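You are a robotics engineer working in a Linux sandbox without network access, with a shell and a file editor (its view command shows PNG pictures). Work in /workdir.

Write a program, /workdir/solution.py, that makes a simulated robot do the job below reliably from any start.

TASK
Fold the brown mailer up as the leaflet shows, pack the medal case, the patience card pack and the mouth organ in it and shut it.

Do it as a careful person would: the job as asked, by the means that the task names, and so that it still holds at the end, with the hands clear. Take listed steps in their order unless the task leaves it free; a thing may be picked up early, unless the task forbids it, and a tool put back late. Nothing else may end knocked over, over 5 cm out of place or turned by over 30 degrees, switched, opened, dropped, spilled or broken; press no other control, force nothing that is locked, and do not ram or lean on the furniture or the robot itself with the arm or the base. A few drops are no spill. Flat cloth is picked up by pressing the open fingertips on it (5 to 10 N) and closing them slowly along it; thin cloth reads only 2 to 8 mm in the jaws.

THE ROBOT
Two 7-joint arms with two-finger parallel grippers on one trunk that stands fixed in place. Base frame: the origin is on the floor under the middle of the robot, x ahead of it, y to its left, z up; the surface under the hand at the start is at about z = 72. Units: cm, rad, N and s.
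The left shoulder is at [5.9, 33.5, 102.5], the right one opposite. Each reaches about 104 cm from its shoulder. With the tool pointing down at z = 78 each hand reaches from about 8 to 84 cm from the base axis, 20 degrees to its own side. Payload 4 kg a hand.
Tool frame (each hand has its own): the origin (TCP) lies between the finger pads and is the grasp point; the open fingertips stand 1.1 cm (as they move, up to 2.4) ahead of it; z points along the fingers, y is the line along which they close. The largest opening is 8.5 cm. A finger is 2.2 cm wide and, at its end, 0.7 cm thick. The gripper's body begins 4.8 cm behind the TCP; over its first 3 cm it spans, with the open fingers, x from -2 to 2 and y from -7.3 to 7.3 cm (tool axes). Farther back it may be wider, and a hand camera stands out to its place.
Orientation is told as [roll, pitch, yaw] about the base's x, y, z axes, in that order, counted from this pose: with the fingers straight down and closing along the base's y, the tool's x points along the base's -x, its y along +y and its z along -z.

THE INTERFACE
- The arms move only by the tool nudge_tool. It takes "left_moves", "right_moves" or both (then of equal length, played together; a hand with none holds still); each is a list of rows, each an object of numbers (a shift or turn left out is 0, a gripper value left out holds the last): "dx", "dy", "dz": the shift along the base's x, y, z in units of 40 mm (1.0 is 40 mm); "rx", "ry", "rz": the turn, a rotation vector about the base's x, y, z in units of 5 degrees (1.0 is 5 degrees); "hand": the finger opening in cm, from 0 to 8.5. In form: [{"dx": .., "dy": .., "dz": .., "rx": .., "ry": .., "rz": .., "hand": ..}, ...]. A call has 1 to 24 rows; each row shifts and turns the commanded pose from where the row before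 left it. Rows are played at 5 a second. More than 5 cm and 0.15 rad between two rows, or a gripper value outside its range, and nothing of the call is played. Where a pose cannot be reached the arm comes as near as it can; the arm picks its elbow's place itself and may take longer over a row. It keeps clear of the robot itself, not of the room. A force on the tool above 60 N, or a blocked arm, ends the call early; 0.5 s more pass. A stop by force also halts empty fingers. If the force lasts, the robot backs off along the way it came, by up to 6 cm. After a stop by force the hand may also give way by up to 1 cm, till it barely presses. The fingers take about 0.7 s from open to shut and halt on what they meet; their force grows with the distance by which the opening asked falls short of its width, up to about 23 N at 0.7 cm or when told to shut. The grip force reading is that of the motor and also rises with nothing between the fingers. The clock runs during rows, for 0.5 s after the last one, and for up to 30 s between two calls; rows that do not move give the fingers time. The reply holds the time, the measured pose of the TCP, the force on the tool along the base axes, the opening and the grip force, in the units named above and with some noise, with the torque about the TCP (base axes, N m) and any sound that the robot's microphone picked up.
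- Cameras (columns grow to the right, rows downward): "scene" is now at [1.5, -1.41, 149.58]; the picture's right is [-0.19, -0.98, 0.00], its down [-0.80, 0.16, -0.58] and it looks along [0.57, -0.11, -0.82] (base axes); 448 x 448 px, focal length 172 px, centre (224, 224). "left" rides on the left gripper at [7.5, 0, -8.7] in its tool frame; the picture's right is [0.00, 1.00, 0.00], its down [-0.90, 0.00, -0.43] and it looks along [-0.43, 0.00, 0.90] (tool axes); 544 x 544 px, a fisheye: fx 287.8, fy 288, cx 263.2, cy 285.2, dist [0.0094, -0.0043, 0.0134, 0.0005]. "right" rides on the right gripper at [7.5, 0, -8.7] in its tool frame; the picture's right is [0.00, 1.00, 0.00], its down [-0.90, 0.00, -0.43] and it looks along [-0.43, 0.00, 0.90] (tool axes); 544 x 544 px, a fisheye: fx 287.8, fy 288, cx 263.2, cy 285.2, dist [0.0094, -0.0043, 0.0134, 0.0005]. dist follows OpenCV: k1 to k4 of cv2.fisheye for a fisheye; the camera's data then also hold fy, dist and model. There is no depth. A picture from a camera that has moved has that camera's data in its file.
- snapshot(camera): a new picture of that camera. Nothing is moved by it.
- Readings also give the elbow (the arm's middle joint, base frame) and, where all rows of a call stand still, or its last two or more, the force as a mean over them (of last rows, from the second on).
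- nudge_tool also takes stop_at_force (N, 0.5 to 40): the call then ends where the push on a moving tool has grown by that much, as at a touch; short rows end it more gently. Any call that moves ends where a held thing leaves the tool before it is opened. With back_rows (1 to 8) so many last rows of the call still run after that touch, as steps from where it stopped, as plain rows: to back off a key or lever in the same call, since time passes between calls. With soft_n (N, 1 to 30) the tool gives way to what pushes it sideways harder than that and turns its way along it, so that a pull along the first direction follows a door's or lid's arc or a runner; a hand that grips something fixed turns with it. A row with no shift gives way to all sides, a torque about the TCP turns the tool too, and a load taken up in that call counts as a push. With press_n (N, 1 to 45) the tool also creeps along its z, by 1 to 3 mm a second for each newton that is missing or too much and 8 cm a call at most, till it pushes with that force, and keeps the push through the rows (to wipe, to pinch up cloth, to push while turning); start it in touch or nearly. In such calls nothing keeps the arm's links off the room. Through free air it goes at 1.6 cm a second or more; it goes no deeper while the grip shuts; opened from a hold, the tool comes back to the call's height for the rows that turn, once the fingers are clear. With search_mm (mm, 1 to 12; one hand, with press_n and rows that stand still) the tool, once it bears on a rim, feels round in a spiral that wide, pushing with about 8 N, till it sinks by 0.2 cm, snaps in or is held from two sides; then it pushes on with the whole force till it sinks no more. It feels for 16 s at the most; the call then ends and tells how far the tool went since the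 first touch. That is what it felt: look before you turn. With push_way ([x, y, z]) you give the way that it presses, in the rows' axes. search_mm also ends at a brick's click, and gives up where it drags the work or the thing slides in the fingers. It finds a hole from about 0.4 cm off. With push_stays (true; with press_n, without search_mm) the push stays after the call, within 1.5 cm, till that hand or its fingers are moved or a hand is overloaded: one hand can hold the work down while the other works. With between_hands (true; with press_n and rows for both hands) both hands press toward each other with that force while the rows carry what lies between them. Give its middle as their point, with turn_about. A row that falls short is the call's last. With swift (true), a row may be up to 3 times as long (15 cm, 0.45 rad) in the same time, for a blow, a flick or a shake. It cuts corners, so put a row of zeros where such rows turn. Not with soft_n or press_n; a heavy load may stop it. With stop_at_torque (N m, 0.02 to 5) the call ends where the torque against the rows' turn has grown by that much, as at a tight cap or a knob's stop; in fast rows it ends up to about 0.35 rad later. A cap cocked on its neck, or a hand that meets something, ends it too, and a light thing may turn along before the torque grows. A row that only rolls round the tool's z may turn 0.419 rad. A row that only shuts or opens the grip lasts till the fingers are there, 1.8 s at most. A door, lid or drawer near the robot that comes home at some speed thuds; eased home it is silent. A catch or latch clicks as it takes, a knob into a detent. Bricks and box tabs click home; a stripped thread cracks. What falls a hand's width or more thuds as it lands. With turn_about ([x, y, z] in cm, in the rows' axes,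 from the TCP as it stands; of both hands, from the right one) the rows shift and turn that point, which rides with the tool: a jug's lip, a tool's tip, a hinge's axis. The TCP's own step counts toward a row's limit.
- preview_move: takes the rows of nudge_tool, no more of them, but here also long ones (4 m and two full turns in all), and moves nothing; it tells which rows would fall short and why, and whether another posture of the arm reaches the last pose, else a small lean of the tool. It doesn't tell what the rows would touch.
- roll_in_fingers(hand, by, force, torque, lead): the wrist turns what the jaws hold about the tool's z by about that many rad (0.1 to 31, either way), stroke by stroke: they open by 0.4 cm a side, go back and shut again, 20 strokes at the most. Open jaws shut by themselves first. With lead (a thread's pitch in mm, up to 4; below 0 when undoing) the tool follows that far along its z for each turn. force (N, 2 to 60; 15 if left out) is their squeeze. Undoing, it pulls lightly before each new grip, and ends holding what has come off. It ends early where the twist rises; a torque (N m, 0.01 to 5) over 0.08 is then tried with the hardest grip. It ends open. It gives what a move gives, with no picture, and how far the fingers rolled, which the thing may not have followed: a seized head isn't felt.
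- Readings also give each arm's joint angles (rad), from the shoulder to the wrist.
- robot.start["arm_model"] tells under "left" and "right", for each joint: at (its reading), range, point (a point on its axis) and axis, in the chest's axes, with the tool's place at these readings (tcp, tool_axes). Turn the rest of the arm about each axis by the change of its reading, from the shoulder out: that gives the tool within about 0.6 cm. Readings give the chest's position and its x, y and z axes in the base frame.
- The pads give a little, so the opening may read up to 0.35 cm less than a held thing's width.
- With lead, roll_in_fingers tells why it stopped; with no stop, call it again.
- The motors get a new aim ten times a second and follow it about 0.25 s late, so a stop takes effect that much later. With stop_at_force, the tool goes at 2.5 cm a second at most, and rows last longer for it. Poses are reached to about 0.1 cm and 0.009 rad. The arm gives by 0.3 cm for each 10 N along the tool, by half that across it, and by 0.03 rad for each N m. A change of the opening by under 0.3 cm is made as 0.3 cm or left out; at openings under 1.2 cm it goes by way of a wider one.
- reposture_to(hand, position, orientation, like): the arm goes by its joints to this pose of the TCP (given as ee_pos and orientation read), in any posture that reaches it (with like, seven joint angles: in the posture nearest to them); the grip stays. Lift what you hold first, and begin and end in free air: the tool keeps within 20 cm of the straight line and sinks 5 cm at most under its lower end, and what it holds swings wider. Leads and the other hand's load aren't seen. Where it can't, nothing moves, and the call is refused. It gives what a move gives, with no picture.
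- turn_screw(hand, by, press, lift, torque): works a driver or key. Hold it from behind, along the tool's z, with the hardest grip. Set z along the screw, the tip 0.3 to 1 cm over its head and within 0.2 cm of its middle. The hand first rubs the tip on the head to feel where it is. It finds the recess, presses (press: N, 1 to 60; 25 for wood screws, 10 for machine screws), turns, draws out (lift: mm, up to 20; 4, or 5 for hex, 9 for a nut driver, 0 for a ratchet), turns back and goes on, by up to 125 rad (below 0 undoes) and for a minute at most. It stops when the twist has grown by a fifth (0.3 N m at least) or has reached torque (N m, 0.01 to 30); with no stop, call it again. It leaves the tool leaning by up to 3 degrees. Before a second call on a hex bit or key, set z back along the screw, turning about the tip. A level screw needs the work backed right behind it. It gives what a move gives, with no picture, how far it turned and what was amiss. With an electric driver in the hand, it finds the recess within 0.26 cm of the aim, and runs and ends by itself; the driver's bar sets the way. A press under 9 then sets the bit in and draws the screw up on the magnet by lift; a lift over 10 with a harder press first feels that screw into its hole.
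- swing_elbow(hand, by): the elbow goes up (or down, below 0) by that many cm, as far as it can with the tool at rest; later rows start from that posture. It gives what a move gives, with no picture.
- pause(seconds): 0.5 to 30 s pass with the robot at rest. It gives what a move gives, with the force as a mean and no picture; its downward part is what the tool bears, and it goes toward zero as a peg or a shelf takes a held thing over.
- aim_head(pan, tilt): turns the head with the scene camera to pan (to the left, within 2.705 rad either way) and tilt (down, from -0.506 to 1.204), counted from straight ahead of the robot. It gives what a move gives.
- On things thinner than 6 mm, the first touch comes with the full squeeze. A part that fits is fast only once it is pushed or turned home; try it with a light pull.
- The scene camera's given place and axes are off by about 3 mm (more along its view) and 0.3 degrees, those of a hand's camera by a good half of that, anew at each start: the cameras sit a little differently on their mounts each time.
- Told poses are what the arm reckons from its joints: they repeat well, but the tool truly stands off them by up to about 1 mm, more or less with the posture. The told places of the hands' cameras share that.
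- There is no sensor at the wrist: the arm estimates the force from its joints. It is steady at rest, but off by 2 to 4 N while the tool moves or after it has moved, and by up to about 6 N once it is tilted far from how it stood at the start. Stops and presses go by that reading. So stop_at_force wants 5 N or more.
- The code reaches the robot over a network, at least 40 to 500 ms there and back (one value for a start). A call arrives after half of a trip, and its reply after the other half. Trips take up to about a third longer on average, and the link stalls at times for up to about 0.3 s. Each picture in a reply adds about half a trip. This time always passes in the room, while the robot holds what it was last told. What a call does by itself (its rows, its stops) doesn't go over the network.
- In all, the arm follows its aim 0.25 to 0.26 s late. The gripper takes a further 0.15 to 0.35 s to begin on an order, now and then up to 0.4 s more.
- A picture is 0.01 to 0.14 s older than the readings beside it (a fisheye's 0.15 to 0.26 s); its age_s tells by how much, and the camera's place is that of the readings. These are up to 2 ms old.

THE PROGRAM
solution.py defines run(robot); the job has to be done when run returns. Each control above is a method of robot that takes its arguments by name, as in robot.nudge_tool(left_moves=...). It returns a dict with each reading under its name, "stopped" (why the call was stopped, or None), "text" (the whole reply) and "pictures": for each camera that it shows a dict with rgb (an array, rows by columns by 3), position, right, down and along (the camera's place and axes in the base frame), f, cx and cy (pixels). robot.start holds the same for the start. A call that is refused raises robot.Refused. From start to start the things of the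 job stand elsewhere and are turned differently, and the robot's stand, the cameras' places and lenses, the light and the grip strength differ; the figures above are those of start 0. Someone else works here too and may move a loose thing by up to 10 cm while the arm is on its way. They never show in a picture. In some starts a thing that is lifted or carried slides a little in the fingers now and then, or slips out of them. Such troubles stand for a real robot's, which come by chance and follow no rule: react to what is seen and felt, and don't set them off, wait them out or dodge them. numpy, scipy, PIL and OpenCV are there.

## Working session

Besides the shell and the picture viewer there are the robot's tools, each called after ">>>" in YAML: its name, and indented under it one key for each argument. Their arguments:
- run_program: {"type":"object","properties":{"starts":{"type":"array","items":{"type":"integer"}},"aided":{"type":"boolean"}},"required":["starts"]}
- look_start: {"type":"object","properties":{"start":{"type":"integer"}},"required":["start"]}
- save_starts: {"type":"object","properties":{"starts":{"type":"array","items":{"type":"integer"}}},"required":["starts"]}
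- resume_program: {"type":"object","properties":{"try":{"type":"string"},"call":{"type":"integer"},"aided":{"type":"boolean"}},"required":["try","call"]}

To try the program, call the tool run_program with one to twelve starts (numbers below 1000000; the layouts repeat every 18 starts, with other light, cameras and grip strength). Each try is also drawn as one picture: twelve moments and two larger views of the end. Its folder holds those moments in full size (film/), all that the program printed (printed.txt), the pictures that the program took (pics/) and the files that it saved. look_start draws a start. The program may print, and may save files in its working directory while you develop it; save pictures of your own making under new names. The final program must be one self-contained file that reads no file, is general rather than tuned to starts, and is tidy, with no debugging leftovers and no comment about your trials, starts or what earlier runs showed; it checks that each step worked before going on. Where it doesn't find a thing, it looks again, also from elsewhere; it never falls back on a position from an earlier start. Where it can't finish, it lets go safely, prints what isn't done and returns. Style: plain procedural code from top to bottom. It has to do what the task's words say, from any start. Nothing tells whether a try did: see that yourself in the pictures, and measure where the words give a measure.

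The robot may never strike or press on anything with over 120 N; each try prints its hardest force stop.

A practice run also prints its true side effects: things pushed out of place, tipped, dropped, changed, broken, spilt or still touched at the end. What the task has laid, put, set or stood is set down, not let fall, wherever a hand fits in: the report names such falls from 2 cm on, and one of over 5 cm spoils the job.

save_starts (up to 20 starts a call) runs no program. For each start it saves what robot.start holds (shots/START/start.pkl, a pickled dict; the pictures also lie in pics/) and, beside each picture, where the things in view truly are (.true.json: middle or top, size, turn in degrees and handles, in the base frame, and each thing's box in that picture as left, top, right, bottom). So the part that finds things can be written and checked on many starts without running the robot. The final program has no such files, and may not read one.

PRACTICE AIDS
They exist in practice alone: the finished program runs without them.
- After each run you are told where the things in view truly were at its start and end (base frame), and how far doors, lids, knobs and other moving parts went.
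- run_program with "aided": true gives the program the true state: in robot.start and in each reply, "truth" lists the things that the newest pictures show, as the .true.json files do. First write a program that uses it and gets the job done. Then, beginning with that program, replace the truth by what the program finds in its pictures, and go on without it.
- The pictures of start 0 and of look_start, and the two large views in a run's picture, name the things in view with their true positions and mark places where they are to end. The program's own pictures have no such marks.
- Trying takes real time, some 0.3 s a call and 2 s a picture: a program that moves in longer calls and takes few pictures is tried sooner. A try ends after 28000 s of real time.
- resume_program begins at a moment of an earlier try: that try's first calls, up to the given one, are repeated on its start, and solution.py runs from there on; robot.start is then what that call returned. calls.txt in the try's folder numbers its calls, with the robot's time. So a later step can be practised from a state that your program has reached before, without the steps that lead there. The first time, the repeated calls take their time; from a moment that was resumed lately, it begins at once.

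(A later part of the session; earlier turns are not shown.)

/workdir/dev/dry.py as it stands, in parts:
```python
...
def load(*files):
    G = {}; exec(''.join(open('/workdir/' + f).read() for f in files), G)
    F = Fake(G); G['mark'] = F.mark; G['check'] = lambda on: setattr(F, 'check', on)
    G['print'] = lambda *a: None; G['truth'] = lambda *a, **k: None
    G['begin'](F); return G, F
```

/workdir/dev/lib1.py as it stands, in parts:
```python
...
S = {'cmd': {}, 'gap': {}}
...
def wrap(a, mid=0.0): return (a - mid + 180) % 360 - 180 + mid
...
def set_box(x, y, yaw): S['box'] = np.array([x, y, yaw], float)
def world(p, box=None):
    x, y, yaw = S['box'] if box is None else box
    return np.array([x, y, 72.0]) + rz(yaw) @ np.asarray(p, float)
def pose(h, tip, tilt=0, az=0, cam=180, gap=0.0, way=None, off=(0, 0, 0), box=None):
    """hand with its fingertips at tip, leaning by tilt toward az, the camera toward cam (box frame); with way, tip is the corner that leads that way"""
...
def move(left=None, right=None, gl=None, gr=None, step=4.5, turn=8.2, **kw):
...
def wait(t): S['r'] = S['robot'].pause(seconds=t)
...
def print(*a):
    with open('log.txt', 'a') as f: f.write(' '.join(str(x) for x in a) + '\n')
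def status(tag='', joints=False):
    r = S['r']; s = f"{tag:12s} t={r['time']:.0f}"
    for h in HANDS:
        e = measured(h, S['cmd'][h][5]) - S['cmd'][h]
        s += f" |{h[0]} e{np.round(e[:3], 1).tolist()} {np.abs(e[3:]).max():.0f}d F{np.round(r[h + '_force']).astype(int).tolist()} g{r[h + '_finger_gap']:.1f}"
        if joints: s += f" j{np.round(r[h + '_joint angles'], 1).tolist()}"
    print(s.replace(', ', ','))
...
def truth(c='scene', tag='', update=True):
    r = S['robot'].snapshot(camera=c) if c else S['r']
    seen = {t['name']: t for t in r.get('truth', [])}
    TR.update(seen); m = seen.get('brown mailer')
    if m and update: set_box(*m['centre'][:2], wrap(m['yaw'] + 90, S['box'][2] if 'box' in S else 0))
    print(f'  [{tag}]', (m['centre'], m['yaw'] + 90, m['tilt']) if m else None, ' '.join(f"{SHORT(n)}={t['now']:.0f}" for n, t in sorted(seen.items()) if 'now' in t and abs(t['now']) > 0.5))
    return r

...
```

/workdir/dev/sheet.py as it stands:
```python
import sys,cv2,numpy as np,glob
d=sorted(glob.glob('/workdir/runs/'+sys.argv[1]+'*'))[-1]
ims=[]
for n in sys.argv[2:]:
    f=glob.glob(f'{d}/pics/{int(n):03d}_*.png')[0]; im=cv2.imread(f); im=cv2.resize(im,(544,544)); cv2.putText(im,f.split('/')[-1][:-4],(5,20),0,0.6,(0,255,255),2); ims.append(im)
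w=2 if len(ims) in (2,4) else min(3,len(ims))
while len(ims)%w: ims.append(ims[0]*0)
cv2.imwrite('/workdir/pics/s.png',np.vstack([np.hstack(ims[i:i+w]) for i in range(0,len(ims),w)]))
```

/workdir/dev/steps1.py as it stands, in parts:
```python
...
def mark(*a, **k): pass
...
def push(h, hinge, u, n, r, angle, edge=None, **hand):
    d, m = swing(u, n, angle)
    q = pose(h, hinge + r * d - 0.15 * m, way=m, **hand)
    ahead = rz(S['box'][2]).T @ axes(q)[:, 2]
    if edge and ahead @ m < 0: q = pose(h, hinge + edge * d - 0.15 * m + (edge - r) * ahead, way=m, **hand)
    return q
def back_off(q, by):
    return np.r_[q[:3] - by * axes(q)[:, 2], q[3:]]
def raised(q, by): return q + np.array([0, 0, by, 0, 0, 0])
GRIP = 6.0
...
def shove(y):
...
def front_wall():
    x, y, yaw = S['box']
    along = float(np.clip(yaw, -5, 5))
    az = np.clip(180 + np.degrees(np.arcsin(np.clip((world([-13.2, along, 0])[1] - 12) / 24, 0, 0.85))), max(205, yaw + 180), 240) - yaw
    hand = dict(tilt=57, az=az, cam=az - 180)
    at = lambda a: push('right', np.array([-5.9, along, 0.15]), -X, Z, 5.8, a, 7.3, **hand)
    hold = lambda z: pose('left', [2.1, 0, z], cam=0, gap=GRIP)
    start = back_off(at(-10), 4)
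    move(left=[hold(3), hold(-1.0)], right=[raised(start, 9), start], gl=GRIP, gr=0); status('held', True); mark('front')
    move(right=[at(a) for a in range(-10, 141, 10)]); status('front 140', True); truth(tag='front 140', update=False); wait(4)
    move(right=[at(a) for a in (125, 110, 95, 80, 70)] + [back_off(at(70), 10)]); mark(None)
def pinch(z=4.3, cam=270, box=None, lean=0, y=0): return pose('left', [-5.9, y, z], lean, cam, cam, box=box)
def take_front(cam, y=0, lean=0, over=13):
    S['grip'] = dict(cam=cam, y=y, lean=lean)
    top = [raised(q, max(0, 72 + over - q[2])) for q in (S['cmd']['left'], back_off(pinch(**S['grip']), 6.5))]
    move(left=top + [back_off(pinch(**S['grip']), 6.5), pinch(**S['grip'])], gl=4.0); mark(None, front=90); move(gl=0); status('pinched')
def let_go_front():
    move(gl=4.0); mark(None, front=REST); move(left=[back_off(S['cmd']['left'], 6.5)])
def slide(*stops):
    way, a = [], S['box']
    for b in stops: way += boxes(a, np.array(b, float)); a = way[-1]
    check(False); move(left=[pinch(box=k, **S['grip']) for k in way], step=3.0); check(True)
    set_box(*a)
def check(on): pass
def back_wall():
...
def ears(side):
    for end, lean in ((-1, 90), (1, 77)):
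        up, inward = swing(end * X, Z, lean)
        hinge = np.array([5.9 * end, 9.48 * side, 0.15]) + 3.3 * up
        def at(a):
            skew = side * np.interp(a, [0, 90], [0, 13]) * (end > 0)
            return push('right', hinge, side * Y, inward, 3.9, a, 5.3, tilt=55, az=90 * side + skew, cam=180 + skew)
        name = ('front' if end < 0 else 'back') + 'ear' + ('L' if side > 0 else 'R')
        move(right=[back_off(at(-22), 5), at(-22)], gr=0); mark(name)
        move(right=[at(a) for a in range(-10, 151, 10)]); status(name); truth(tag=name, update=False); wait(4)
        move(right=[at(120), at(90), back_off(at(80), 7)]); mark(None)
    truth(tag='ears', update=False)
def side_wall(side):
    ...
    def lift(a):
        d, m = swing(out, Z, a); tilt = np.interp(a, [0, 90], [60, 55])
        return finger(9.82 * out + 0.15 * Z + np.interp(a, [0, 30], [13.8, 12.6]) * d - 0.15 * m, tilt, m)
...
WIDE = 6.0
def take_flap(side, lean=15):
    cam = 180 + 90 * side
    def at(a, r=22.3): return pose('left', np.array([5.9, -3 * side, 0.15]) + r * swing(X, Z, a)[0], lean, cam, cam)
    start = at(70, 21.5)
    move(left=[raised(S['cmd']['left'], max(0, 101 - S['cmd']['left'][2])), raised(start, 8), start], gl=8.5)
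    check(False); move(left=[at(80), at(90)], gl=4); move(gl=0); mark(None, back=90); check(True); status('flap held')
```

>>> resume_program:
  try: "025_start13"
  call: 46
  aided: true

```text
start 13: the program ran to its end; ended at 123 s after 21 calls; force stops 0; side effects: post box flap is still touched; picture: runs/026_start13/film.png
truly, at the start (base frame, cm): brown mailer middle [62.0, 27.9, 72.1], turned -90.0 degrees; medal case middle [68.6, -22.4, 74.0], turned -147.0 degrees; brown mailer inside top [62.4, 27.9, 72.3], turned -90.0 degrees; patience card pack middle [63.1, -14.3, 74.0], turned -161.0 degrees; mouth organ middle [59.0, -5.7, 74.1], turned -145.0 degrees; yellow job board middle [63.6, -14.0, 72.6], turned -151.0 degrees; brown mailer front wall middle [52.5, 27.9, 72.1], turned to 0.0 degrees (shut 90.0, open 0.0); brown mailer right front ear middle [52.6, 15.8, 72.1], turned to -0.0 degrees (shut 90.0, open 0.0); brown mailer right outer wall middle [62.0, 14.4, 72.1], turned to -0.0 degrees (shut 90.0, open 0.0); brown mailer right wall top middle [62.0, 10.4, 72.1], turned to 0.0 degrees (shut 90.0, open 0.0); brown mailer left front ear middle [52.7, 40.0, 72.1], turned to -0.0 degrees (shut 90.0, open 0.0); brown mailer right inner wall middle [62.0, 6.5, 72.1], turned to 0.0 degrees (shut 90.0, open 0.0); brown mailer back wall middle [71.6, 27.9, 72.1], turned to -0.0 degrees (shut 90.0, open 0.0); brown mailer left outer wall middle [62.1, 41.4, 72.1], turned to -0.0 degrees (shut 90.0, open 0.0); brown mailer right back ear middle [71.4, 15.7, 72.1], turned to 0.0 degrees (shut 90.0, open 0.0); brown mailer left wall top middle [62.1, 45.4, 72.1], turned to 0.0 degrees (shut 90.0, open 0.0)
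truly, at the end (base frame, cm): brown mailer middle [54.3, 26.1, 72.3], turned 45.0 degrees; medal case middle [68.6, -22.4, 74.0], turned -147.0 degrees; brown mailer inside top [54.0, 26.4, 72.5], turned 45.0 degrees; patience card pack middle [63.1, -14.3, 74.0], turned -161.0 degrees; mouth organ middle [59.0, -5.7, 74.1], turned -145.0 degrees; brown mailer tuck flap middle [49.8, 31.1, 94.4], turned to 1.3 degrees (shut 90.0, open 0.0); brown mailer left inner wall middle [46.3, 18.1, 80.7], turned to 66.4 degrees (shut 90.0, open 0.0); brown mailer left lid wing middle [41.8, 22.8, 85.6], turned to 0.1 degrees (shut 90.0, open 0.0); brown mailer left wall top middle [44.1, 15.9, 78.6], turned to 32.2 degrees (shut 90.0, open 0.0); brown mailer left back ear middle [45.0, 21.7, 76.2], turned to 83.9 degrees (shut 90.0, open 0.0); brown mailer left front ear middle [50.4, 16.4, 76.5], turned to 84.8 degrees (shut 90.0, open 0.0); brown mailer left outer wall middle [45.7, 17.5, 75.4], turned to 50.2 degrees (shut 90.0, open 0.0); brown mailer lid middle [49.8, 30.9, 85.4], turned to 1.8 degrees (shut 90.0, open 0.0); brown mailer back wall middle [50.0, 30.5, 76.0], turned to 86.5 degrees (shut 90.0, open 0.0); brown mailer right lid wing middle [57.9, 39.0, 85.1], turned to 0.1 degrees (shut 90.0, open 0.0); brown mailer front wall middle [59.1, 21.5, 75.9], turned to 77.3 degrees (shut 90.0, open 0.0)
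truly, parts that move: brown mailer front wall turns from 90 (shut) to 0 (open) degrees: 0 at the start, 0 to 90.1 on the way, 77.3 at the end; brown mailer right front ear turns from 90 (shut) to 0 (open) degrees: -0 at the start, -0.4 to -0 on the way, -0.4 at the end; brown mailer right outer wall turns from 90 (shut) to 0 (open) degrees: -0 at the start, -0 to 0.2 on the way, 0.2 at the end; brown mailer right wall top turns from 90 (shut) to 0 (open) degrees: 0 at the start, 0 to 0 on the way, 0 at the end; brown mailer left front ear turns from 90 (shut) to 0 (open) degrees: -0 at the start, -0.4 to 147.8 on the way, 84.8 at the end; brown mailer right inner wall turns from 90 (shut) to 0 (open) degrees: 0 at the start, 0 to 0 on the way, 0 at the end; brown mailer back wall turns from 90 (shut) to 0 (open) degrees: -0 at the start, -0 to 88.1 on the way, 86.5 at the end; brown mailer left outer wall turns from 90 (shut) to 0 (open) degrees: -0 at the start, -0 to 90.3 on the way, 50.2 at the end
```

```bash
cd /workdir; ./lg; ls runs/026*/pics/*right.png
```

```text
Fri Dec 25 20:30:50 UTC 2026
runs/026_start13 67 122.7 s snapshot
flap held    t=107 |l e[0.0,-0.0,-0.1] 0d F[-1,-1,1] g0.3 |r e[-0.0,0.0,-0.0] 0d F[0,4,-5] g0.0
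  [] ([54.3, 26.8, 72.2], 135.0, 0) BW=88 FW=77 LBE=80 LFE=85 LWT=1 L=2
under        t=109 |l e[0.0,-0.0,-0.1] 0d F[0,-1,1] g0.3 |r e[-0.0,0.0,-0.0] 0d F[-2,2,-4] g6.0
lifted       t=112 |l e[-0.0,-0.0,-0.1] 0d F[-2,0,4] g0.3 j[-0.3,0.6,-0.3,1.3,-0.0,1.4,-0.7] |r e[-0.0,0.0,0.0] 0d F[-2,2,-4] g6.0 j[0.9,0.8,-0.1,2.1,-0.4,-0.8,-1.4]
  [lifted] ([54.5, 26.6, 72.2], 136.0, 0) BW=87 FW=77 LBE=89 LFE=88 LIW=6 LOW=84 LWT=7 L=2 TF=1
roll         t=114 |l e[-0.0,0.0,-0.0] 0d F[-2,0,2] g0.3 j[-0.3,0.6,-0.2,1.4,-0.0,1.4,-0.7] |r e[-0.0,0.1,0.2] 0d F[-2,2,-1] g6.0 j[1.2,0.9,0.4,1.4,-0.6,0.5,-1.3]
  [roll] ([54.6, 26.6, 72.2], 136.0, 0) BW=87 FW=77 LBE=90 LFE=97 LIW=24 LOW=90 LWT=66 L=2 TF=1
roll         t=116 |l e[-0.2,-0.2,-0.1] 0d F[-6,-4,4] g0.3 j[-0.3,0.6,-0.3,1.4,-0.0,1.4,-0.7] |r e[0.1,0.4,0.7] 1d F[2,4,5] g6.2 j[1.1,1.1,0.5,0.9,-0.5,1.2,-1.5]
  [roll] ([54.2, 26.4, 72.1], 135.0, 0) BW=87 FW=77 LBE=90 LFE=90 LIW=96 LOW=89 LWT=52 L=1 TF=1
  [centred] ([54.3, 26.4, 72.2], 135.0, 0) BW=87 FW=77 LBE=89 LFE=89 LIW=101 LOW=89 LWT=48 L=1 TF=1
squeezed     t=119 |l e[-0.1,-0.2,-0.1] 0d F[-2,-4,3] g0.3 |r e[0.0,0.1,0.3] 0d F[0,2,1] g2.0
  [squeezed] ([54.2, 26.2, 72.2], 134.0, 0) BW=87 FW=78 LBE=90 LFE=90 LIW=118 LOW=90 LWT=50 L=1 TF=1
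  [side] ([54.3, 26.1, 72.3], 135.0, 1) BW=86 FW=77 LBE=84 LFE=85 LIW=66 LOW=50 LWT=32 L=2 TF=1
  [] ([54.3, 26.1, 72.3], 135.0, 1) BW=86 FW=77 LBE=84 LFE=85 LIW=66 LOW=50 LWT=32 L=2 TF=1
runs/026_start13/pics/077_right.png
runs/026_start13/pics/079_right.png
runs/026_start13/pics/083_right.png
runs/026_start13/pics/087_right.png
```

```bash
cd /workdir; python3 dev/sheet.py 026 77 79 83 87
```

```text
(no output)
```

View /workdir/pics/s.png

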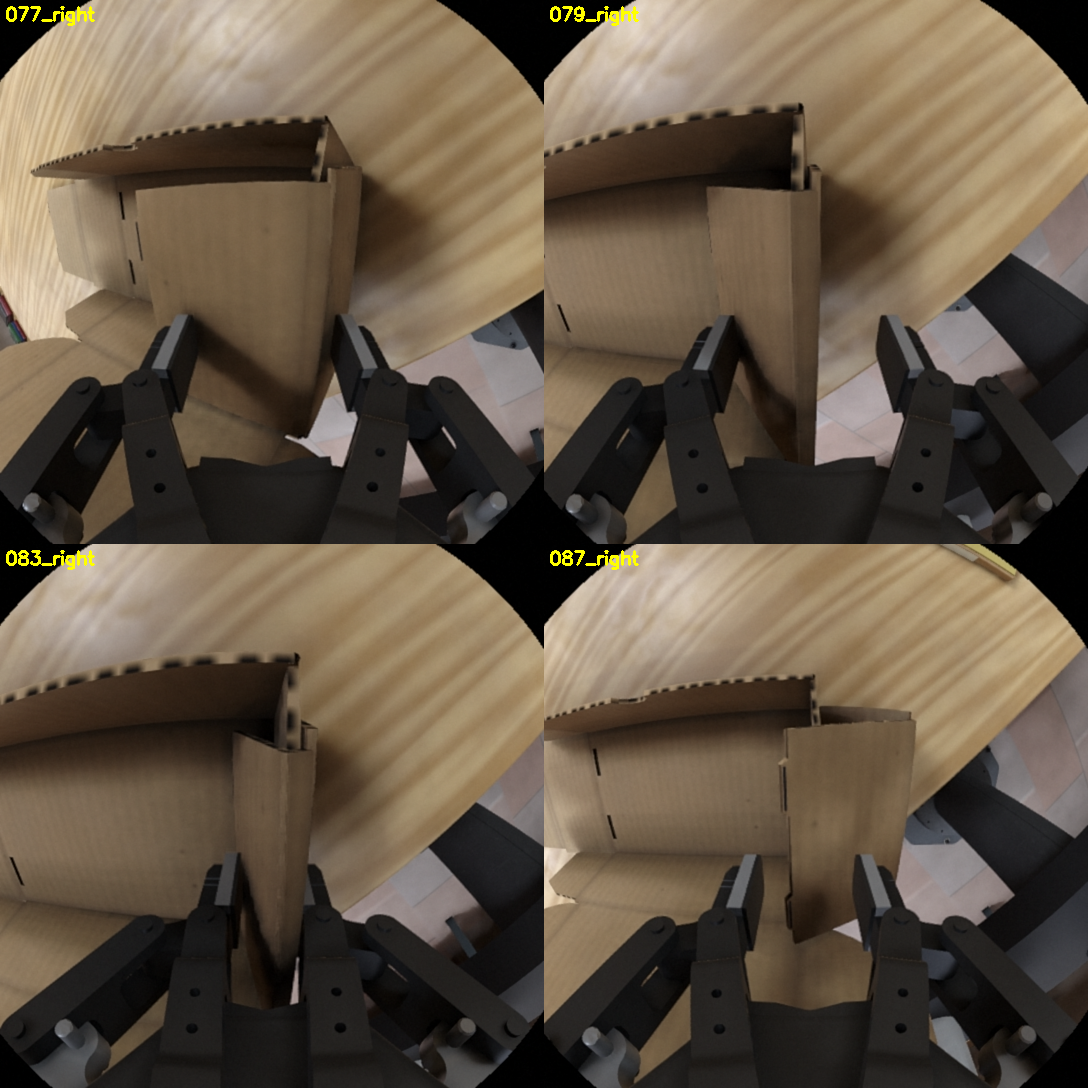

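```bash
cd /workdir; ./mk <<'E'
S['gap']={'left':6,'right':0}; set_box(51.5,27.4,24)
x, y, yaw = S['box']; along=5.0
az = np.clip(180 + np.degrees(np.arcsin(np.clip((world([-13.2, along, 0])[1] - 12) / 24, 0, 0.85))), max(205, yaw + 180), 240) - yaw
hand = dict(tilt=57, az=az, cam=az - 180)
at = lambda a: push('right', np.array([-5.9, along, 0.15]), -X, Z, 5.8, a, 7.3, **hand)
hold = lambda z: pose('left', [4.2, 0, z], cam=0, gap=GRIP)
move(left=[raised(S['cmd']['left'],1), hold(1), hold(-1)]); truth(update=False)
move(right=[at(a) for a in range(-10, 131, 10)])
for a in (140,150,156,162):
    move(right=[at(a)]); status(str(a)); truth(update=False)
wait(4); truth(update=False)
move(right=[at(a) for a in (140,125, 110, 95, 80, 70)] + [back_off(at(70), 10)]); truth(update=False); wait(3); truth(update=False)
E
```

```text
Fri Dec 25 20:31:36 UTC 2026
```

>>> resume_program:
  try: "023_start13"
  call: 6
  aided: true

```text
start 13: the program ran to its end; ended at 36 s after 17 calls; force stops 0; side effects: post box is still touched; picture: runs/027_start13/film.png
truly, at the start (base frame, cm): brown mailer middle [62.0, 27.9, 72.1], turned -90.0 degrees; medal case middle [68.6, -22.4, 74.0], turned -147.0 degrees; brown mailer inside top [62.4, 27.9, 72.3], turned -90.0 degrees; patience card pack middle [63.1, -14.3, 74.0], turned -161.0 degrees; mouth organ middle [59.0, -5.7, 74.1], turned -145.0 degrees; yellow job board middle [63.6, -14.0, 72.6], turned -151.0 degrees; brown mailer front wall middle [52.5, 27.9, 72.1], turned to 0.0 degrees (shut 90.0, open 0.0); brown mailer right front ear middle [52.6, 15.8, 72.1], turned to -0.0 degrees (shut 90.0, open 0.0); brown mailer right outer wall middle [62.0, 14.4, 72.1], turned to -0.0 degrees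 (shut 90.0, open 0.0); brown mailer right wall top middle [62.0, 10.4, 72.1], turned to 0.0 degrees (shut 90.0, open 0.0); brown mailer left front ear middle [52.7, 40.0, 72.1], turned to -0.0 degrees (shut 90.0, open 0.0); brown mailer right inner wall middle [62.0, 6.5, 72.1], turned to 0.0 degrees (shut 90.0, open 0.0); brown mailer back wall middle [71.6, 27.9, 72.1], turned to -0.0 degrees (shut 90.0, open 0.0); brown mailer left outer wall middle [62.1, 41.4, 72.1], turned to -0.0 degrees (shut 90.0, open 0.0); brown mailer right back ear middle [71.4, 15.7, 72.1], turned to 0.0 degrees (shut 90.0, open 0.0); brown mailer left wall top middle [62.1, 45.4, 72.1], turned to 0.0 degrees (shut 90.0, open 0.0)
truly, at the end (base frame, cm): brown mailer middle [52.6, 28.0, 72.1], turned -68.0 degrees; medal case middle [68.6, -22.4, 74.0], turned -147.0 degrees; brown mailer inside top [53.0, 28.2, 72.3], turned -68.0 degrees; patience card pack middle [63.1, -14.3, 74.0], turned -161.0 degrees; mouth organ middle [59.0, -5.7, 74.1], turned -145.0 degrees; brown mailer back wall middle [61.4, 31.7, 72.1], turned to 0.0 degrees (shut 90.0, open 0.0); brown mailer front wall middle [46.9, 25.7, 75.8], turned to 85.6 degrees (shut 90.0, open 0.0); brown mailer right back ear middle [65.9, 20.4, 72.2], turned to 0.2 degrees (shut 90.0, open 0.0); brown mailer left back ear middle [56.6, 42.8, 72.2], turned to 0.3 degrees (shut 90.0, open 0.0); brown mailer right outer wall middle [57.7, 15.5, 72.1], turned to 0.0 degrees (shut 90.0, open 0.0); brown mailer left outer wall middle [47.4, 40.5, 72.2], turned to 0.0 degrees (shut 90.0, open 0.0); brown mailer lid middle [70.1, 35.3, 72.2], turned to -0.0 degrees (shut 90.0, open 0.0); brown mailer right front ear middle [51.0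, 14.3, 75.6], turned to -11.4 degrees (shut 90.0, open 0.0); brown mailer left front ear middle [41.8, 36.6, 75.6], turned to -11.4 degrees (shut 90.0, open 0.0); brown mailer right wall top middle [59.3, 11.9, 72.2], turned to 0.0 degrees (shut 90.0, open 0.0); brown mailer left wall top middle [45.9, 44.2, 72.2], turned to -0.0 degrees (shut 90.0, open 0.0)
truly, parts that move: brown mailer front wall turns from 90 (shut) to 0 (open) degrees: 0 at the start, 0 to 147.1 on the way, 85.6 at the end; brown mailer right front ear turns from 90 (shut) to 0 (open) degrees: -0 at the start, -27.9 to 0.1 on the way, -11.4 at the end; brown mailer right outer wall turns from 90 (shut) to 0 (open) degrees: -0 at the start, -0 to 0.4 on the way, 0 at the end; brown mailer right wall top turns from 90 (shut) to 0 (open) degrees: 0 at the start, 0 to 0.1 on the way, 0 at the end; brown mailer left front ear turns from 90 (shut) to 0 (open) degrees: -0 at the start, -27.9 to -0 on the way, -11.4 at the end; brown mailer right inner wall turns from 90 (shut) to 0 (open) degrees: 0 at the start, 0 to 0 on the way, 0 at the end; brown mailer back wall turns from 90 (shut) to 0 (open) degrees: -0 at the start, -0 to -0 on the way, 0 at the end; brown mailer left outer wall turns from 90 (shut) to 0 (open) degrees: -0 at the start, -0 to 0.4 on the way, 0 at the end
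```

```bash
cd /workdir; ./lg
```

```text
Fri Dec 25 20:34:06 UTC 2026
runs/027_start13 23 36.4 s snapshot
  [] ([52.3, 27.8, 72.1], 24.0, 0) 
140          t=22 |l e[0.4,0.1,-0.3] 1d F[0,-1,15] g8.6 |r e[0.1,-0.1,0.2] 0d F[-3,0,-2] g0.0
  [] ([52.6, 28.0, 72.1], 23.0, 0) FW=127
150          t=23 |l e[0.4,0.1,-0.3] 1d F[1,-1,15] g8.6 |r e[0.1,-0.0,0.4] 0d F[-4,0,2] g0.0
  [] ([52.6, 28.0, 72.1], 23.0, 0) FW=136 LFE=-3 RFE=-3
156          t=24 |l e[0.4,0.1,-0.3] 1d F[1,-1,15] g8.6 |r e[0.1,-0.1,0.7] 0d F[-6,-3,5] g0.0
  [] ([52.6, 28.0, 72.1], 23.0, 0) FW=141 LFE=-11 RFE=-11
162          t=25 |l e[0.4,0.1,-0.3] 1d F[1,-1,15] g8.6 |r e[-0.0,0.0,1.0] 0d F[-8,-4,10] g0.0
  [] ([52.6, 28.0, 72.1], 23.0, 0) FW=145 LFE=-21 RFE=-21
  [] ([52.6, 28.0, 72.1], 22.0, 0) FW=147 LFE=-28 RFE=-28
  [] ([52.6, 28.0, 72.1], 22.0, 0) FW=86 LFE=-11 RFE=-11
  [] ([52.6, 28.0, 72.1], 22.0, 0) FW=86 LFE=-11 RFE=-11
```

```bash
cd /workdir; python3 - <<'E'
s=open('dev/steps1.py').read()
s=s.replace("hold = lambda z: pose('left', [2.1, 0, z], cam=0, gap=GRIP)","hold = lambda z: pose('left', [4.2, 0, z], cam=0, gap=GRIP)")
s=s.replace("move(right=[at(a) for a in range(-10, 141, 10)]); status('front 140', True)","move(right=[at(a) for a in range(-10, 161, 10)]); status('front 140', True)")
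s=s.replace("move(right=[at(a) for a in (125, 110, 95, 80, 70)] + [back_off(at(70), 10)]); mark(None)","move(right=[at(a) for a in (140, 120, 100, 75)] + [back_off(at(75), 10)]); mark(None)")
s=s.replace("for end, lean in ((-1, 90), (1, 77)):","for end, lean, first in ((-1, 90, -42), (1, 69, -24)):")
s=s.replace("move(right=[back_off(at(-22), 5), at(-22)], gr=0); mark(name)","move(right=[back_off(at(first), 5.5), at(first)], gr=0); mark(name)")
s=s.replace("for a in range(-10, 151, 10)]); status(name)","for a in np.linspace(first, 150, 13)[1:]]); status(name)")
s=s.replace("def take_flap(side, lean=15):","def take_flap(side, lean=15):")
s+='''def let_go_flap():
    move(gl=4); move(left=[back_off(S['cmd']['left'], 6)])
def park_right():
    move(right=[raised(S['cmd']['right'], max(0, 92 - S['cmd']['right'][2])), np.array([36, -8, 95, 0, 0, S['cmd']['right'][5]])])
def fold_up():
    front_wall(); truth()
    take_front(270); slide((55,32,60),(57.5,27,135)); let_go_front(); truth()
    back_wall(); truth()
    move(right=[back_off(S['cmd']['right'], 7)], gr=0)
    take_front(90, over=29); truth()
    ears(1)
    move(right=[back_off(S['cmd']['right'], 9)])
    slide((57,33,160),(57,33,270),(54,27,312)); truth()
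    ears(-1)
    let_go_front(); take_flap(-1); truth(update=False)
    side_wall(-1)
    park_right()
    let_go_flap(); truth()
    take_front(270, -3, 10, over=29)
    slide((57,30,400),(54,27,495)); set_box(54,27,135); truth()
    side_wall(1)
    park_right()
    slide((52,24,70),(49,20,0)); let_go_front(); truth()
'''
s=s.replace("    check(False); move(left=[pinch(box=k, **S['grip']) for k in way], step=3.0); check(True)","""    qs = [pinch(box=k, **S['grip']) for k in way]; spin = S['cmd']['left'][5]
    for q in qs: q[5] = spin = wrap(q[5], spin)
    check(False); move(left=qs, step=3.0); check(True)""")
open('dev/steps1.py','w').write(s)
E
cat > /tmp/t1.py <<'E'
import sys; sys.path.insert(0,'/workdir/dev')
from dry import *
G,F=load('dev/lib1.py','dev/steps1.py')
exec('''
set_box(62,27.9,0)
check(False); shove(30); check(True)
fold_up()
''',G)
E
python3 /tmp/t1.py | sed 's/l:fl*[aponrt]*\/[a-z]*=[-0-9.]*@[0-9]* //g' | cut -c1-260
```

```text
  1 t=5 n=23 l:55-66 r:58-67  
  2 t=10 n=21 l:46-66 r:64-67  
  3 t=12 n=3 l:47-48 r:65-65  
  4 t=14 n=9 l:47-49 r:42-60 l:back/pad=0.58@8 l:back/finger=0.58@8 
  5 t=19 n=18 r:47-54 angle=-160.0@17 l:back/pad=0.58@0 l:back/finger=0.58@17 hands smallbox/elbow=1.91@16 hands knuckle/finger=1.97@17 pad,finger
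  6 t=25 n=7 r:40-53 angle=-140.0@0 l:back/pad=0.58@0 l:back/finger=0.58@6 pad
  7 t=29 n=17 l:40-50  
  8 t=30 n=1 l:40-40 
  9 t=34 n=18 l:41-57  
 10 t=35 n=1 l:57-57  
 11 t=36 n=2 l:58-58  
 12 t=40 n=16 l:29-54 r:39-40  
 13 t=41 n=1 r:40-40 r:topL/pad=-0.0@0 r:topL/finger=-0.0@0 r:innerL/pad=0.11@0 r:innerL/finger=0.13@0 
 14 t=46 n=22 l:29-40 angle=-141.0@21 r:topL/pad=-0.0@21 r:topL/finger=-0.0@21 r:innerL/pad=0.11@21 r:innerL/finger=0.13@0 pad,finger
 15 t=53 n=9 l:29-38 angle=-130.89@0 r:topL/pad=-0.0@8 r:topL/finger=-0.0@8 r:innerL/pad=0.11@8 r:innerL/finger=0.13@0 pad
 16 t=54 n=2 r:40-40  
 17 t=56 n=2 r:35-37  
 18 t=60 n=20 l:33-64  
 19 t=61 n=1 l:57-57 
 20 t=65 n=14 r:34-41 
 21 t=68 n=12 r:39-46 angle=-150.0@11 pad
 22 t=74 n=4 r:36-45 angle=-120.0@0 pad
 23 t=76 n=6 r:36-43 
 24 t=79 n=12 r:41-47 angle=-161.67@11 r:wingL/smallbox=0.19@11 pad,finger
 25 t=85 n=4 r:36-46 angle=-127.85@0 pad
 26 t=86 n=2 r:29-33 
 27 t=91 n=24 l:49-57  
 28 t=93 n=4 l:45-48  
 29 t=98 n=23 r:29-45 
 30 t=101 n=12 r:41-46 angle=-150.0@11 pad
 31 t=107 n=4 r:36-44 angle=-120.0@0 pad
 32 t=109 n=6 r:32-37 
 33 t=112 n=12 r:36-46 angle=-161.67@11 r:wingR/smallbox=0.19@11 pad,finger
 34 t=118 n=4 r:36-45 angle=-127.85@0 pad
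 35 t=119 n=1 l:45-45  
 36 t=120 n=2 l:45-46  
 37 t=123 n=11 l:48-73! 
 38 t=124 n=2 l:65-68  
 39 t=125 n=1 l:65-65  
 40 t=127 n=6 r:27-32! r:innerR/finger=0.31@5 
 41 t=130 n=10 r:30-39 angle=-90.0@9 pad,finger
 42 t=132 n=6 r:42-57  
 43 t=133 n=5 r:60-67  
 44 t=134 n=1 r:68-68  
 45 t=135 n=1 r:68-68  
 46 t=136 n=1 r:68-68  
 47 t=137 n=2 r:69-69  
 48 t=140 n=9 r:46-71  
 49 t=141 n=1 l:65-65  
 50 t=142 n=2 l:67-69  
 51 t=148 n=24 l:48-69  
 52 t=150 n=6 l:39-45  
 53 t=151 n=1 l:39-39  
 54 t=156 n=24 l:40-60  
 55 t=158 n=6 l:59-60  
 56 t=164 n=24 r:24-44! l:innerR/cam=-0.0@23 
 57 t=165 n=2 r:29-31 l:innerR/cam=-0.0@1 r:innerL/finger=0.31@1 
 58 t=168 n=10 r:29-39 angle=-90.0@9 l:innerR/cam=-0.0@9 pad,finger
 59 t=169 n=6 r:42-57  
 60 t=171 n=5 r:59-67  
 61 t=172 n=1 r:68-68  
 62 t=173 n=1 r:68-68  
 63 t=174 n=1 r:68-68  
 64 t=175 n=2 r:68-69  
 65 t=178 n=9 r:46-71  
 66 t=182 n=20 l:44-59  
 67 t=183 n=1 l:44-44 l:innerR/cam=-0.0@0 
 68 t=185 n=2 l:45-46  
```

```bash
cd /workdir; sed -i 's/raised(start, 8), start\], gl=8.5/raised(start, 5.5), start], gl=8.5/; s/def take_flap(side, lean=15)/def take_flap(side, lean=12)/; s/np.interp(a, \[0, 90\], \[60, 55\])/55/; s/(54,27,312)/(54.5,28,312)/; s/(54,27,495)); set_box(54,27,135)/(54.5,28,495)); set_box(54.5,28,135)/' dev/steps1.py; python3 /tmp/t1.py | grep '!' | cut -c1-100;  ./mk <<'E'
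truth(None)
shove(30); truth(tag='shoved')
fold_up()
E
```

```text
 37 t=123 n=11 l:48-71! l:flap/pad=-0.0@10 l:flap/finger=0.32@10 l:flap/pivot=0.4@10 l:flap/knuckle=
 48 t=140 n=10 r:46-72!  
 56 t=164 n=24 r:26-45! l:front/pad=-0.0@23 l:front/finger=0.54@0 l:front/pivot=0.52@0 l:front/knuck
 65 t=178 n=10 r:46-72!  
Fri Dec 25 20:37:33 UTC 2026
```

>>> run_program:
  starts: [13]
  aided: true

```text
start 13: the program ran to its end; ended at 48 s after 19 calls; force stops 1, the hardest at 60 N; side effects: none; picture: runs/028_start13/film.png
truly, at the start (base frame, cm): brown mailer middle [62.0, 27.9, 72.1], turned -90.0 degrees; medal case middle [68.6, -22.4, 74.0], turned -147.0 degrees; brown mailer inside top [62.4, 27.9, 72.3], turned -90.0 degrees; patience card pack middle [63.1, -14.3, 74.0], turned -161.0 degrees; mouth organ middle [59.0, -5.7, 74.1], turned -145.0 degrees; yellow job board middle [63.6, -14.0, 72.6], turned -151.0 degrees; brown mailer front wall middle [52.5, 27.9, 72.1], turned to 0.0 degrees (shut 90.0, open 0.0); brown mailer right front ear middle [52.6, 15.8, 72.1], turned to -0.0 degrees (shut 90.0, open 0.0); brown mailer right outer wall middle [62.0, 14.4, 72.1], turned to -0.0 degrees (shut 90.0, open 0.0); brown mailer right wall top middle [62.0, 10.4, 72.1], turned to 0.0 degrees (shut 90.0, open 0.0); brown mailer left front ear middle [52.7, 40.0, 72.1], turned to -0.0 degrees (shut 90.0, open 0.0); brown mailer right inner wall middle [62.0, 6.5, 72.1], turned to 0.0 degrees (shut 90.0, open 0.0); brown mailer back wall middle [71.6, 27.9, 72.1], turned to -0.0 degrees (shut 90.0, open 0.0); brown mailer left outer wall middle [62.1, 41.4, 72.1], turned to -0.0 degrees (shut 90.0, open 0.0); brown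 mailer right back ear middle [71.4, 15.7, 72.1], turned to 0.0 degrees (shut 90.0, open 0.0); brown mailer left wall top middle [62.1, 45.4, 72.1], turned to 0.0 degrees (shut 90.0, open 0.0)
truly, at the end (base frame, cm): brown mailer middle [51.0, 26.5, 72.2], turned -64.0 degrees; medal case middle [68.6, -22.4, 74.0], turned -147.0 degrees; brown mailer inside top [51.4, 26.7, 72.3], turned -64.0 degrees; patience card pack middle [63.1, -14.3, 74.0], turned -161.0 degrees; mouth organ middle [59.0, -5.7, 74.1], turned -145.0 degrees; brown mailer left front ear middle [39.6, 34.5, 75.6], turned to -1.1 degrees (shut 90.0, open 0.0); brown mailer front wall middle [44.9, 23.6, 75.7], turned to 76.2 degrees (shut 90.0, open 0.0); brown mailer lid middle [68.0, 34.8, 72.1], turned to -0.0 degrees (shut 90.0, open 0.0); brown mailer right lid wing middle [73.0, 24.5, 72.2], turned to 0.1 degrees (shut 90.0, open 0.0); brown mailer back wall middle [59.6, 30.7, 72.1], turned to 0.0 degrees (shut 90.0, open 0.0); brown mailer tuck flap middle [76.2, 38.7, 72.2], turned to 0.0 degrees (shut 90.0, open 0.0); brown mailer left outer wall middle [45.1, 38.7, 72.1], turned to -0.0 degrees (shut 90.0, open 0.0); brown mailer right back ear middle [64.8, 19.7, 72.2], turned to 0.8 degrees (shut 90.0, open 0.0); brown mailer left wall top middle [43.4, 42.3, 72.2], turned to 0.0 degrees (shut 90.0, open 0.0); brown mailer left lid wing middle [63.0, 45.1, 72.2], turned to 0.2 degrees (shut 90.0, open 0.0); brown mailer left inner wall middle [41.7, 45.8, 72.2], turned to -0.0 degrees (shut 90.0, open 0.0)
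truly, parts that move: brown mailer front wall turns from 90 (shut) to 0 (open) degrees: 0 at the start, 0 to 134.1 on the way, 76.2 at the end; brown mailer right front ear turns from 90 (shut) to 0 (open) degrees: -0 at the start, -1.1 to 0.1 on the way, -1.1 at the end; brown mailer right outer wall turns from 90 (shut) to 0 (open) degrees: -0 at the start, -0 to 0.4 on the way, 0.2 at the end; brown mailer right wall top turns from 90 (shut) to 0 (open) degrees: 0 at the start, 0 to 0.1 on the way, 0.1 at the end; brown mailer left front ear turns from 90 (shut) to 0 (open) degrees: -0 at the start, -1.1 to -0 on the way, -1.1 at the end; brown mailer right inner wall turns from 90 (shut) to 0 (open) degrees: 0 at the start, 0 to 0 on the way, -0 at the end; brown mailer back wall turns from 90 (shut) to 0 (open) degrees: -0 at the start, -0.2 to -0 on the way, 0 at the end; brown mailer left outer wall turns from 90 (shut) to 0 (open) degrees: -0 at the start, -0 to 0.4 on the way, -0 at the end
```

```bash
cd /workdir; ./lg | sed 's/ j\[[^]]*\]//g'
```

```text
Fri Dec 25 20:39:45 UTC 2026
runs/028_start13 19 47.6 s nudge_tool
  [] ([62.0, 27.9, 72.1], 0.0, 0) 
  [above] ([62.0, 27.9, 72.1], 0.0, 0) 
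shoved       t=11 |l e[-0.2,0.0,0.1] 0d F[1,-2,3] g0.0 |r e[-0.0,-0.0,0.3] 0d F[0,1,-1] g0.0
want [50.3 30.  25. ]
  [shoved] ([51.5, 27.4, 72.2], 24.0, 0) 
held         t=16 |l e[-0.1,-0.0,1.0] 0d F[-7,0,25] g6.5 |r e[-0.1,-0.0,0.1] 0d F[-1,4,-6] g0.0
STOPPED stopped in row 18 (left hand): the force on the tool passed its limit at 60 N (the reading
front 140    t=20 |l e[0.1,0.0,1.3] 0d F[0,-1,5] g5.8 |r e[0.0,0.0,0.0] 0d F[-4,3,-2] g0.0
  [front 140] ([52.1, 27.7, 72.1], 23.0, 0) FW=134 RBE=1
  [] ([52.1, 27.7, 72.1], 23.0, 0) FW=76 RBE=1
pinched      t=37 |l e[0.9,0.3,2.9] 2d F[1,3,36] g0.0 |r e[-0.1,-0.2,-0.3] 0d F[-2,5,-4] g0.0
STOPPED stopped in row 4 (left hand): the held thing left the tool; the commanded pose is now the 
  [] ([51.0, 26.5, 72.2], 26.0, 0) FW=76 LFE=-1 RBE=1 RFE=-1
NOTE ['right hand out of reach, approached as far as the arm can: row 10 (row 10: the arm would meet the other arm; short by 0.7 cm and 0.07 rad)']
short        t=48 |l e[-10.2,-12.8,0.3] 107d F[2,-1,4] g0.0 |r e[-5.3,-10.8,-0.5] 58d F[-1,1,-4] g6.0
7, in back_wall
    move(left=[raised(start, 12), start], right=[hold(10), hold(2)], gl=0, gr=GRIP); move(right=[hold(-0.9)]); status('held', True); mark('back')
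    ~~~~^^^^^^^^^^^^^^^^^^^^^^^^^^^^^^^^^^^^^^^^^^^^^^^^^^^^^^^^^^^^^^^^^^^^^^^^^^^
  File "solution.py", line 67, in move
    if 'out of reach' in r['text']: status('short', True); raise RuntimeError('out of reach')
                                                           ^^^^^^^^^^^^^^^^^^^^^^^^^^^^^^^^^^
RuntimeError: out of reach
```

```bash
cd /workdir; cat runs/028_start13/printed.txt | cut -c1-400 | head; cat runs/028_start13/calls.txt | tr '\n' ';' | cut -c1-500; ls runs/028_start13/film runs/028_start13/pics; python3 - <<'E'
import cv2,glob,numpy as np
fs=sorted(glob.glob('/workdir/runs/028_start13/pics/*scene.png'))
ims=[cv2.resize(cv2.imread(f)[170:300,130:260],(520,520),interpolation=cv2.INTER_CUBIC) for f in fs[2:4]]
cv2.imwrite('/workdir/pics/s.png',np.hstack(ims))
E
```

```text
1 5.4 s nudge_tool;2 5.6 s snapshot;3 10.7 s nudge_tool;4 12.1 s nudge_tool;5 12.3 s snapshot;6 16.0 s nudge_tool;7 20.2 s nudge_tool;8 20.4 s snapshot;9 25.1 s pause;10 27.1 s nudge_tool;11 27.2 s snapshot;12 31.6 s nudge_tool;13 37.2 s nudge_tool;14 38.3 s nudge_tool;15 42.0 s nudge_tool;16 43.4 s nudge_tool;17 44.4 s nudge_tool;18 44.5 s snapshot;19 47.6 s nudge_tool;
runs/028_start13/film:
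00_0s.png
01_5s.png
02_6s.png
03_11s.png
04_12s.png
05_20s.png
06_27s.png
07_27s.png
08_37s.png
09_43s.png
10_45s.png
11_48s.png

runs/028_start13/pics:
000_left.json
000_left.png
000_right.json
000_right.png
000_scene.json
000_scene.png
003_scene.json
003_scene.png
007_scene.json
007_scene.png
011_scene.json
011_scene.png
015_scene.json
015_scene.png
024_scene.json
024_scene.png
```

View /workdir/pics/s.png

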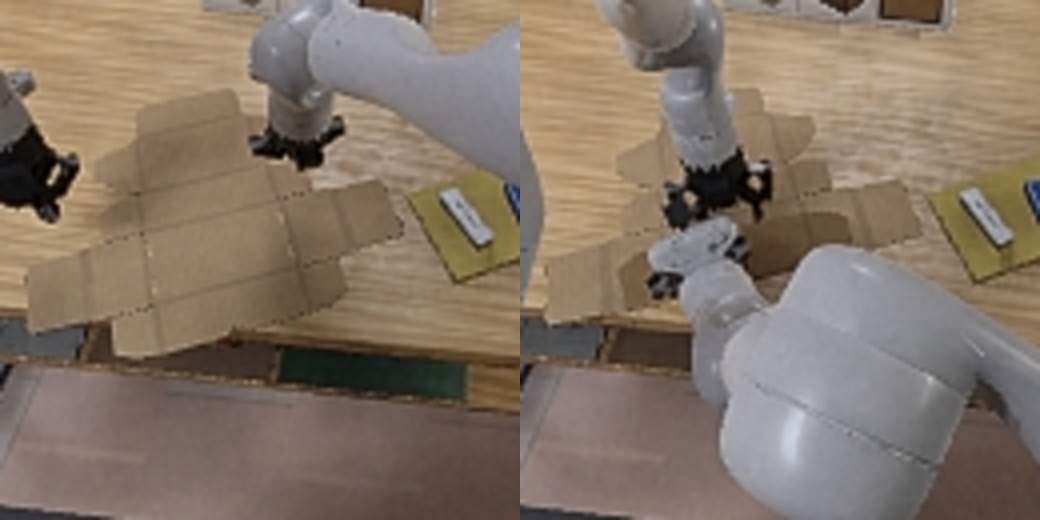

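```bash
cd /workdir; ./mk <<'E'
S['gap']={'left':6,'right':0}; set_box(51.5,27.4,24)
x, y, yaw = S['box']; along=5.0
az = np.clip(180 + np.degrees(np.arcsin(np.clip((world([-13.2, along, 0])[1] - 12) / 24, 0, 0.85))), max(205, yaw + 180), 240) - yaw
hand = dict(tilt=57, az=az, cam=az - 180)
at = lambda a: push('right', np.array([-5.9, along, 0.15]), -X, Z, 5.8, a, 7.3, **hand)
move(right=[at(a) for a in range(-10, 131, 10)]); status('130'); truth(update=False)
for a in (138,144,150,156,162):
    r=move(right=[at(a)]); status(str(a)); truth(update=False)
    if r['stopped']: print(r['stopped'][90:330]); print(r['stopped'][330:]); break
truth('left',update=False); truth('right',update=False)
E
```

```text
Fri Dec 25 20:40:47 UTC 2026
```

>>> resume_program:
  try: "028_start13"
  call: 6
  aided: true

```text
start 13: the program ran to its end; ended at 26 s after 14 calls; force stops 0; side effects: post box is still touched; post box front is still touched; picture: runs/029_start13/film.png
truly, at the start (base frame, cm): brown mailer middle [62.0, 27.9, 72.1], turned -90.0 degrees; medal case middle [68.6, -22.4, 74.0], turned -147.0 degrees; brown mailer inside top [62.4, 27.9, 72.3], turned -90.0 degrees; patience card pack middle [63.1, -14.3, 74.0], turned -161.0 degrees; mouth organ middle [59.0, -5.7, 74.1], turned -145.0 degrees; yellow job board middle [63.6, -14.0, 72.6], turned -151.0 degrees; brown mailer front wall middle [52.5, 27.9, 72.1], turned to 0.0 degrees (shut 90.0, open 0.0); brown mailer right front ear middle [52.6, 15.8, 72.1], turned to -0.0 degrees (shut 90.0, open 0.0); brown mailer right outer wall middle [62.0, 14.4, 72.1], turned to -0.0 degrees (shut 90.0, open 0.0); brown mailer right wall top middle [62.0, 10.4, 72.1], turned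 to 0.0 degrees (shut 90.0, open 0.0); brown mailer left front ear middle [52.7, 40.0, 72.1], turned to -0.0 degrees (shut 90.0, open 0.0); brown mailer right inner wall middle [62.0, 6.5, 72.1], turned to 0.0 degrees (shut 90.0, open 0.0); brown mailer back wall middle [71.6, 27.9, 72.1], turned to -0.0 degrees (shut 90.0, open 0.0); brown mailer left outer wall middle [62.1, 41.4, 72.1], turned to -0.0 degrees (shut 90.0, open 0.0); brown mailer right back ear middle [71.4, 15.7, 72.1], turned to 0.0 degrees (shut 90.0, open 0.0); brown mailer left wall top middle [62.1, 45.4, 72.1], turned to 0.0 degrees (shut 90.0, open 0.0)
truly, at the end (base frame, cm): brown mailer middle [51.8, 27.5, 72.1], turned -66.0 degrees; medal case middle [68.6, -22.4, 74.0], turned -147.0 degrees; brown mailer inside top [52.2, 27.7, 72.3], turned -66.0 degrees; patience card pack middle [63.1, -14.3, 74.0], turned -161.0 degrees; mouth organ middle [59.0, -5.7, 74.1], turned -145.0 degrees; brown mailer back wall middle [60.6, 31.3, 72.1], turned to 0.0 degrees (shut 90.0, open 0.0); brown mailer front wall middle [49.3, 26.4, 73.9], turned to 151.2 degrees (shut 90.0, open 0.0); brown mailer left front ear middle [43.9, 36.5, 75.4], turned to -42.6 degrees (shut 90.0, open 0.0); brown mailer left outer wall middle [46.4, 39.9, 72.2], turned to 0.0 degrees (shut 90.0, open 0.0); brown mailer left wall top middle [44.8, 43.6, 72.2], turned to -0.0 degrees (shut 90.0, open 0.0); brown mailer left back ear middle [55.6, 42.4, 72.2], turned to 0.0 degrees (shut 90.0, open 0.0); brown mailer right back ear middle [65.3, 20.2, 72.2], turned to 0.8 degrees (shut 90.0, open 0.0); brown mailer right front ear middle [53.0, 15.6, 75.4], turned to -42.6 degrees (shut 90.0, open 0.0); brown mailer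 right outer wall middle [57.2, 15.1, 72.2], turned to 0.0 degrees (shut 90.0, open 0.0); brown mailer lid middle [69.2, 35.1, 72.2], turned to -0.0 degrees (shut 90.0, open 0.0); brown mailer left inner wall middle [43.3, 47.2, 72.2], turned to 0.0 degrees (shut 90.0, open 0.0)
truly, parts that move: brown mailer front wall turns from 90 (shut) to 0 (open) degrees: 0 at the start, 0 to 151.2 on the way, 151.2 at the end; brown mailer right front ear turns from 90 (shut) to 0 (open) degrees: -0 at the start, -42.6 to 0.1 on the way, -42.6 at the end; brown mailer right outer wall turns from 90 (shut) to 0 (open) degrees: -0 at the start, -0 to 0.4 on the way, 0 at the end; brown mailer right wall top turns from 90 (shut) to 0 (open) degrees: 0 at the start, 0 to 0.1 on the way, 0.1 at the end; brown mailer left front ear turns from 90 (shut) to 0 (open) degrees: -0 at the start, -42.6 to -0 on the way, -42.6 at the end; brown mailer right inner wall turns from 90 (shut) to 0 (open) degrees: 0 at the start, 0 to 0 on the way, 0 at the end; brown mailer back wall turns from 90 (shut) to 0 (open) degrees: -0 at the start, -0 to -0 on the way, 0 at the end; brown mailer left outer wall turns from 90 (shut) to 0 (open) degrees: -0 at the start, -0 to 0.1 on the way, 0 at the end
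```

```bash
cd /workdir; ./lg | sed 's/ j\[[^]]*\]//g'; ls runs/029*/pics/*t.png
```

```text
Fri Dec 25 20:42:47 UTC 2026
runs/029_start13 20 25.4 s snapshot
130          t=20 |l e[0.1,0.1,0.1] 0d F[-6,-1,26] g6.3 |r e[-0.1,0.0,0.1] 0d F[-5,2,-5] g0.0
  [] ([51.7, 27.4, 72.1], 24.0, 0) FW=126 RBE=1
138          t=21 |l e[0.1,0.1,0.1] 0d F[-6,-1,26] g6.3 |r e[-0.0,0.0,0.1] 0d F[-5,1,-4] g0.0
  [] ([51.7, 27.4, 72.1], 24.0, 0) FW=134 RBE=1
144          t=22 |l e[0.1,0.1,0.1] 0d F[-6,-2,26] g6.3 |r e[-0.1,-0.0,0.3] 0d F[-6,-2,-1] g0.0
  [] ([51.7, 27.4, 72.1], 24.0, 0) FW=138 LFE=-5 RBE=1 RFE=-5
150          t=23 |l e[0.2,0.1,0.1] 0d F[-5,-1,26] g6.2 |r e[-0.2,0.0,0.5] 0d F[-7,-2,2] g0.0
  [] ([51.7, 27.5, 72.1], 24.0, 0) FW=142 LFE=-14 RBE=1 RFE=-14
156          t=24 |l e[0.2,0.1,0.1] 1d F[-4,0,26] g6.2 |r e[-0.2,0.0,0.8] 0d F[-9,-4,6] g0.0
  [] ([51.8, 27.5, 72.1], 24.0, 0) FW=146 LFE=-23 RBE=1 RFE=-23
162          t=25 |l e[0.3,0.1,0.1] 1d F[-3,0,26] g6.2 |r e[-0.2,0.1,1.0] 0d F[-11,-5,10] g0.0
  [] ([51.8, 27.5, 72.1], 24.0, 0) FW=149 LFE=-34 RBE=1 RFE=-34
  [] ([51.8, 27.5, 72.1], 24.0, 0) FW=150 LFE=-38 RBE=1 RFE=-38
  [] ([51.8, 27.5, 72.1], 24.0, 0) FW=151 LFE=-41 RBE=1 RFE=-41
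runs/029_start13/pics/023_left.png
runs/029_start13/pics/024_right.png
```

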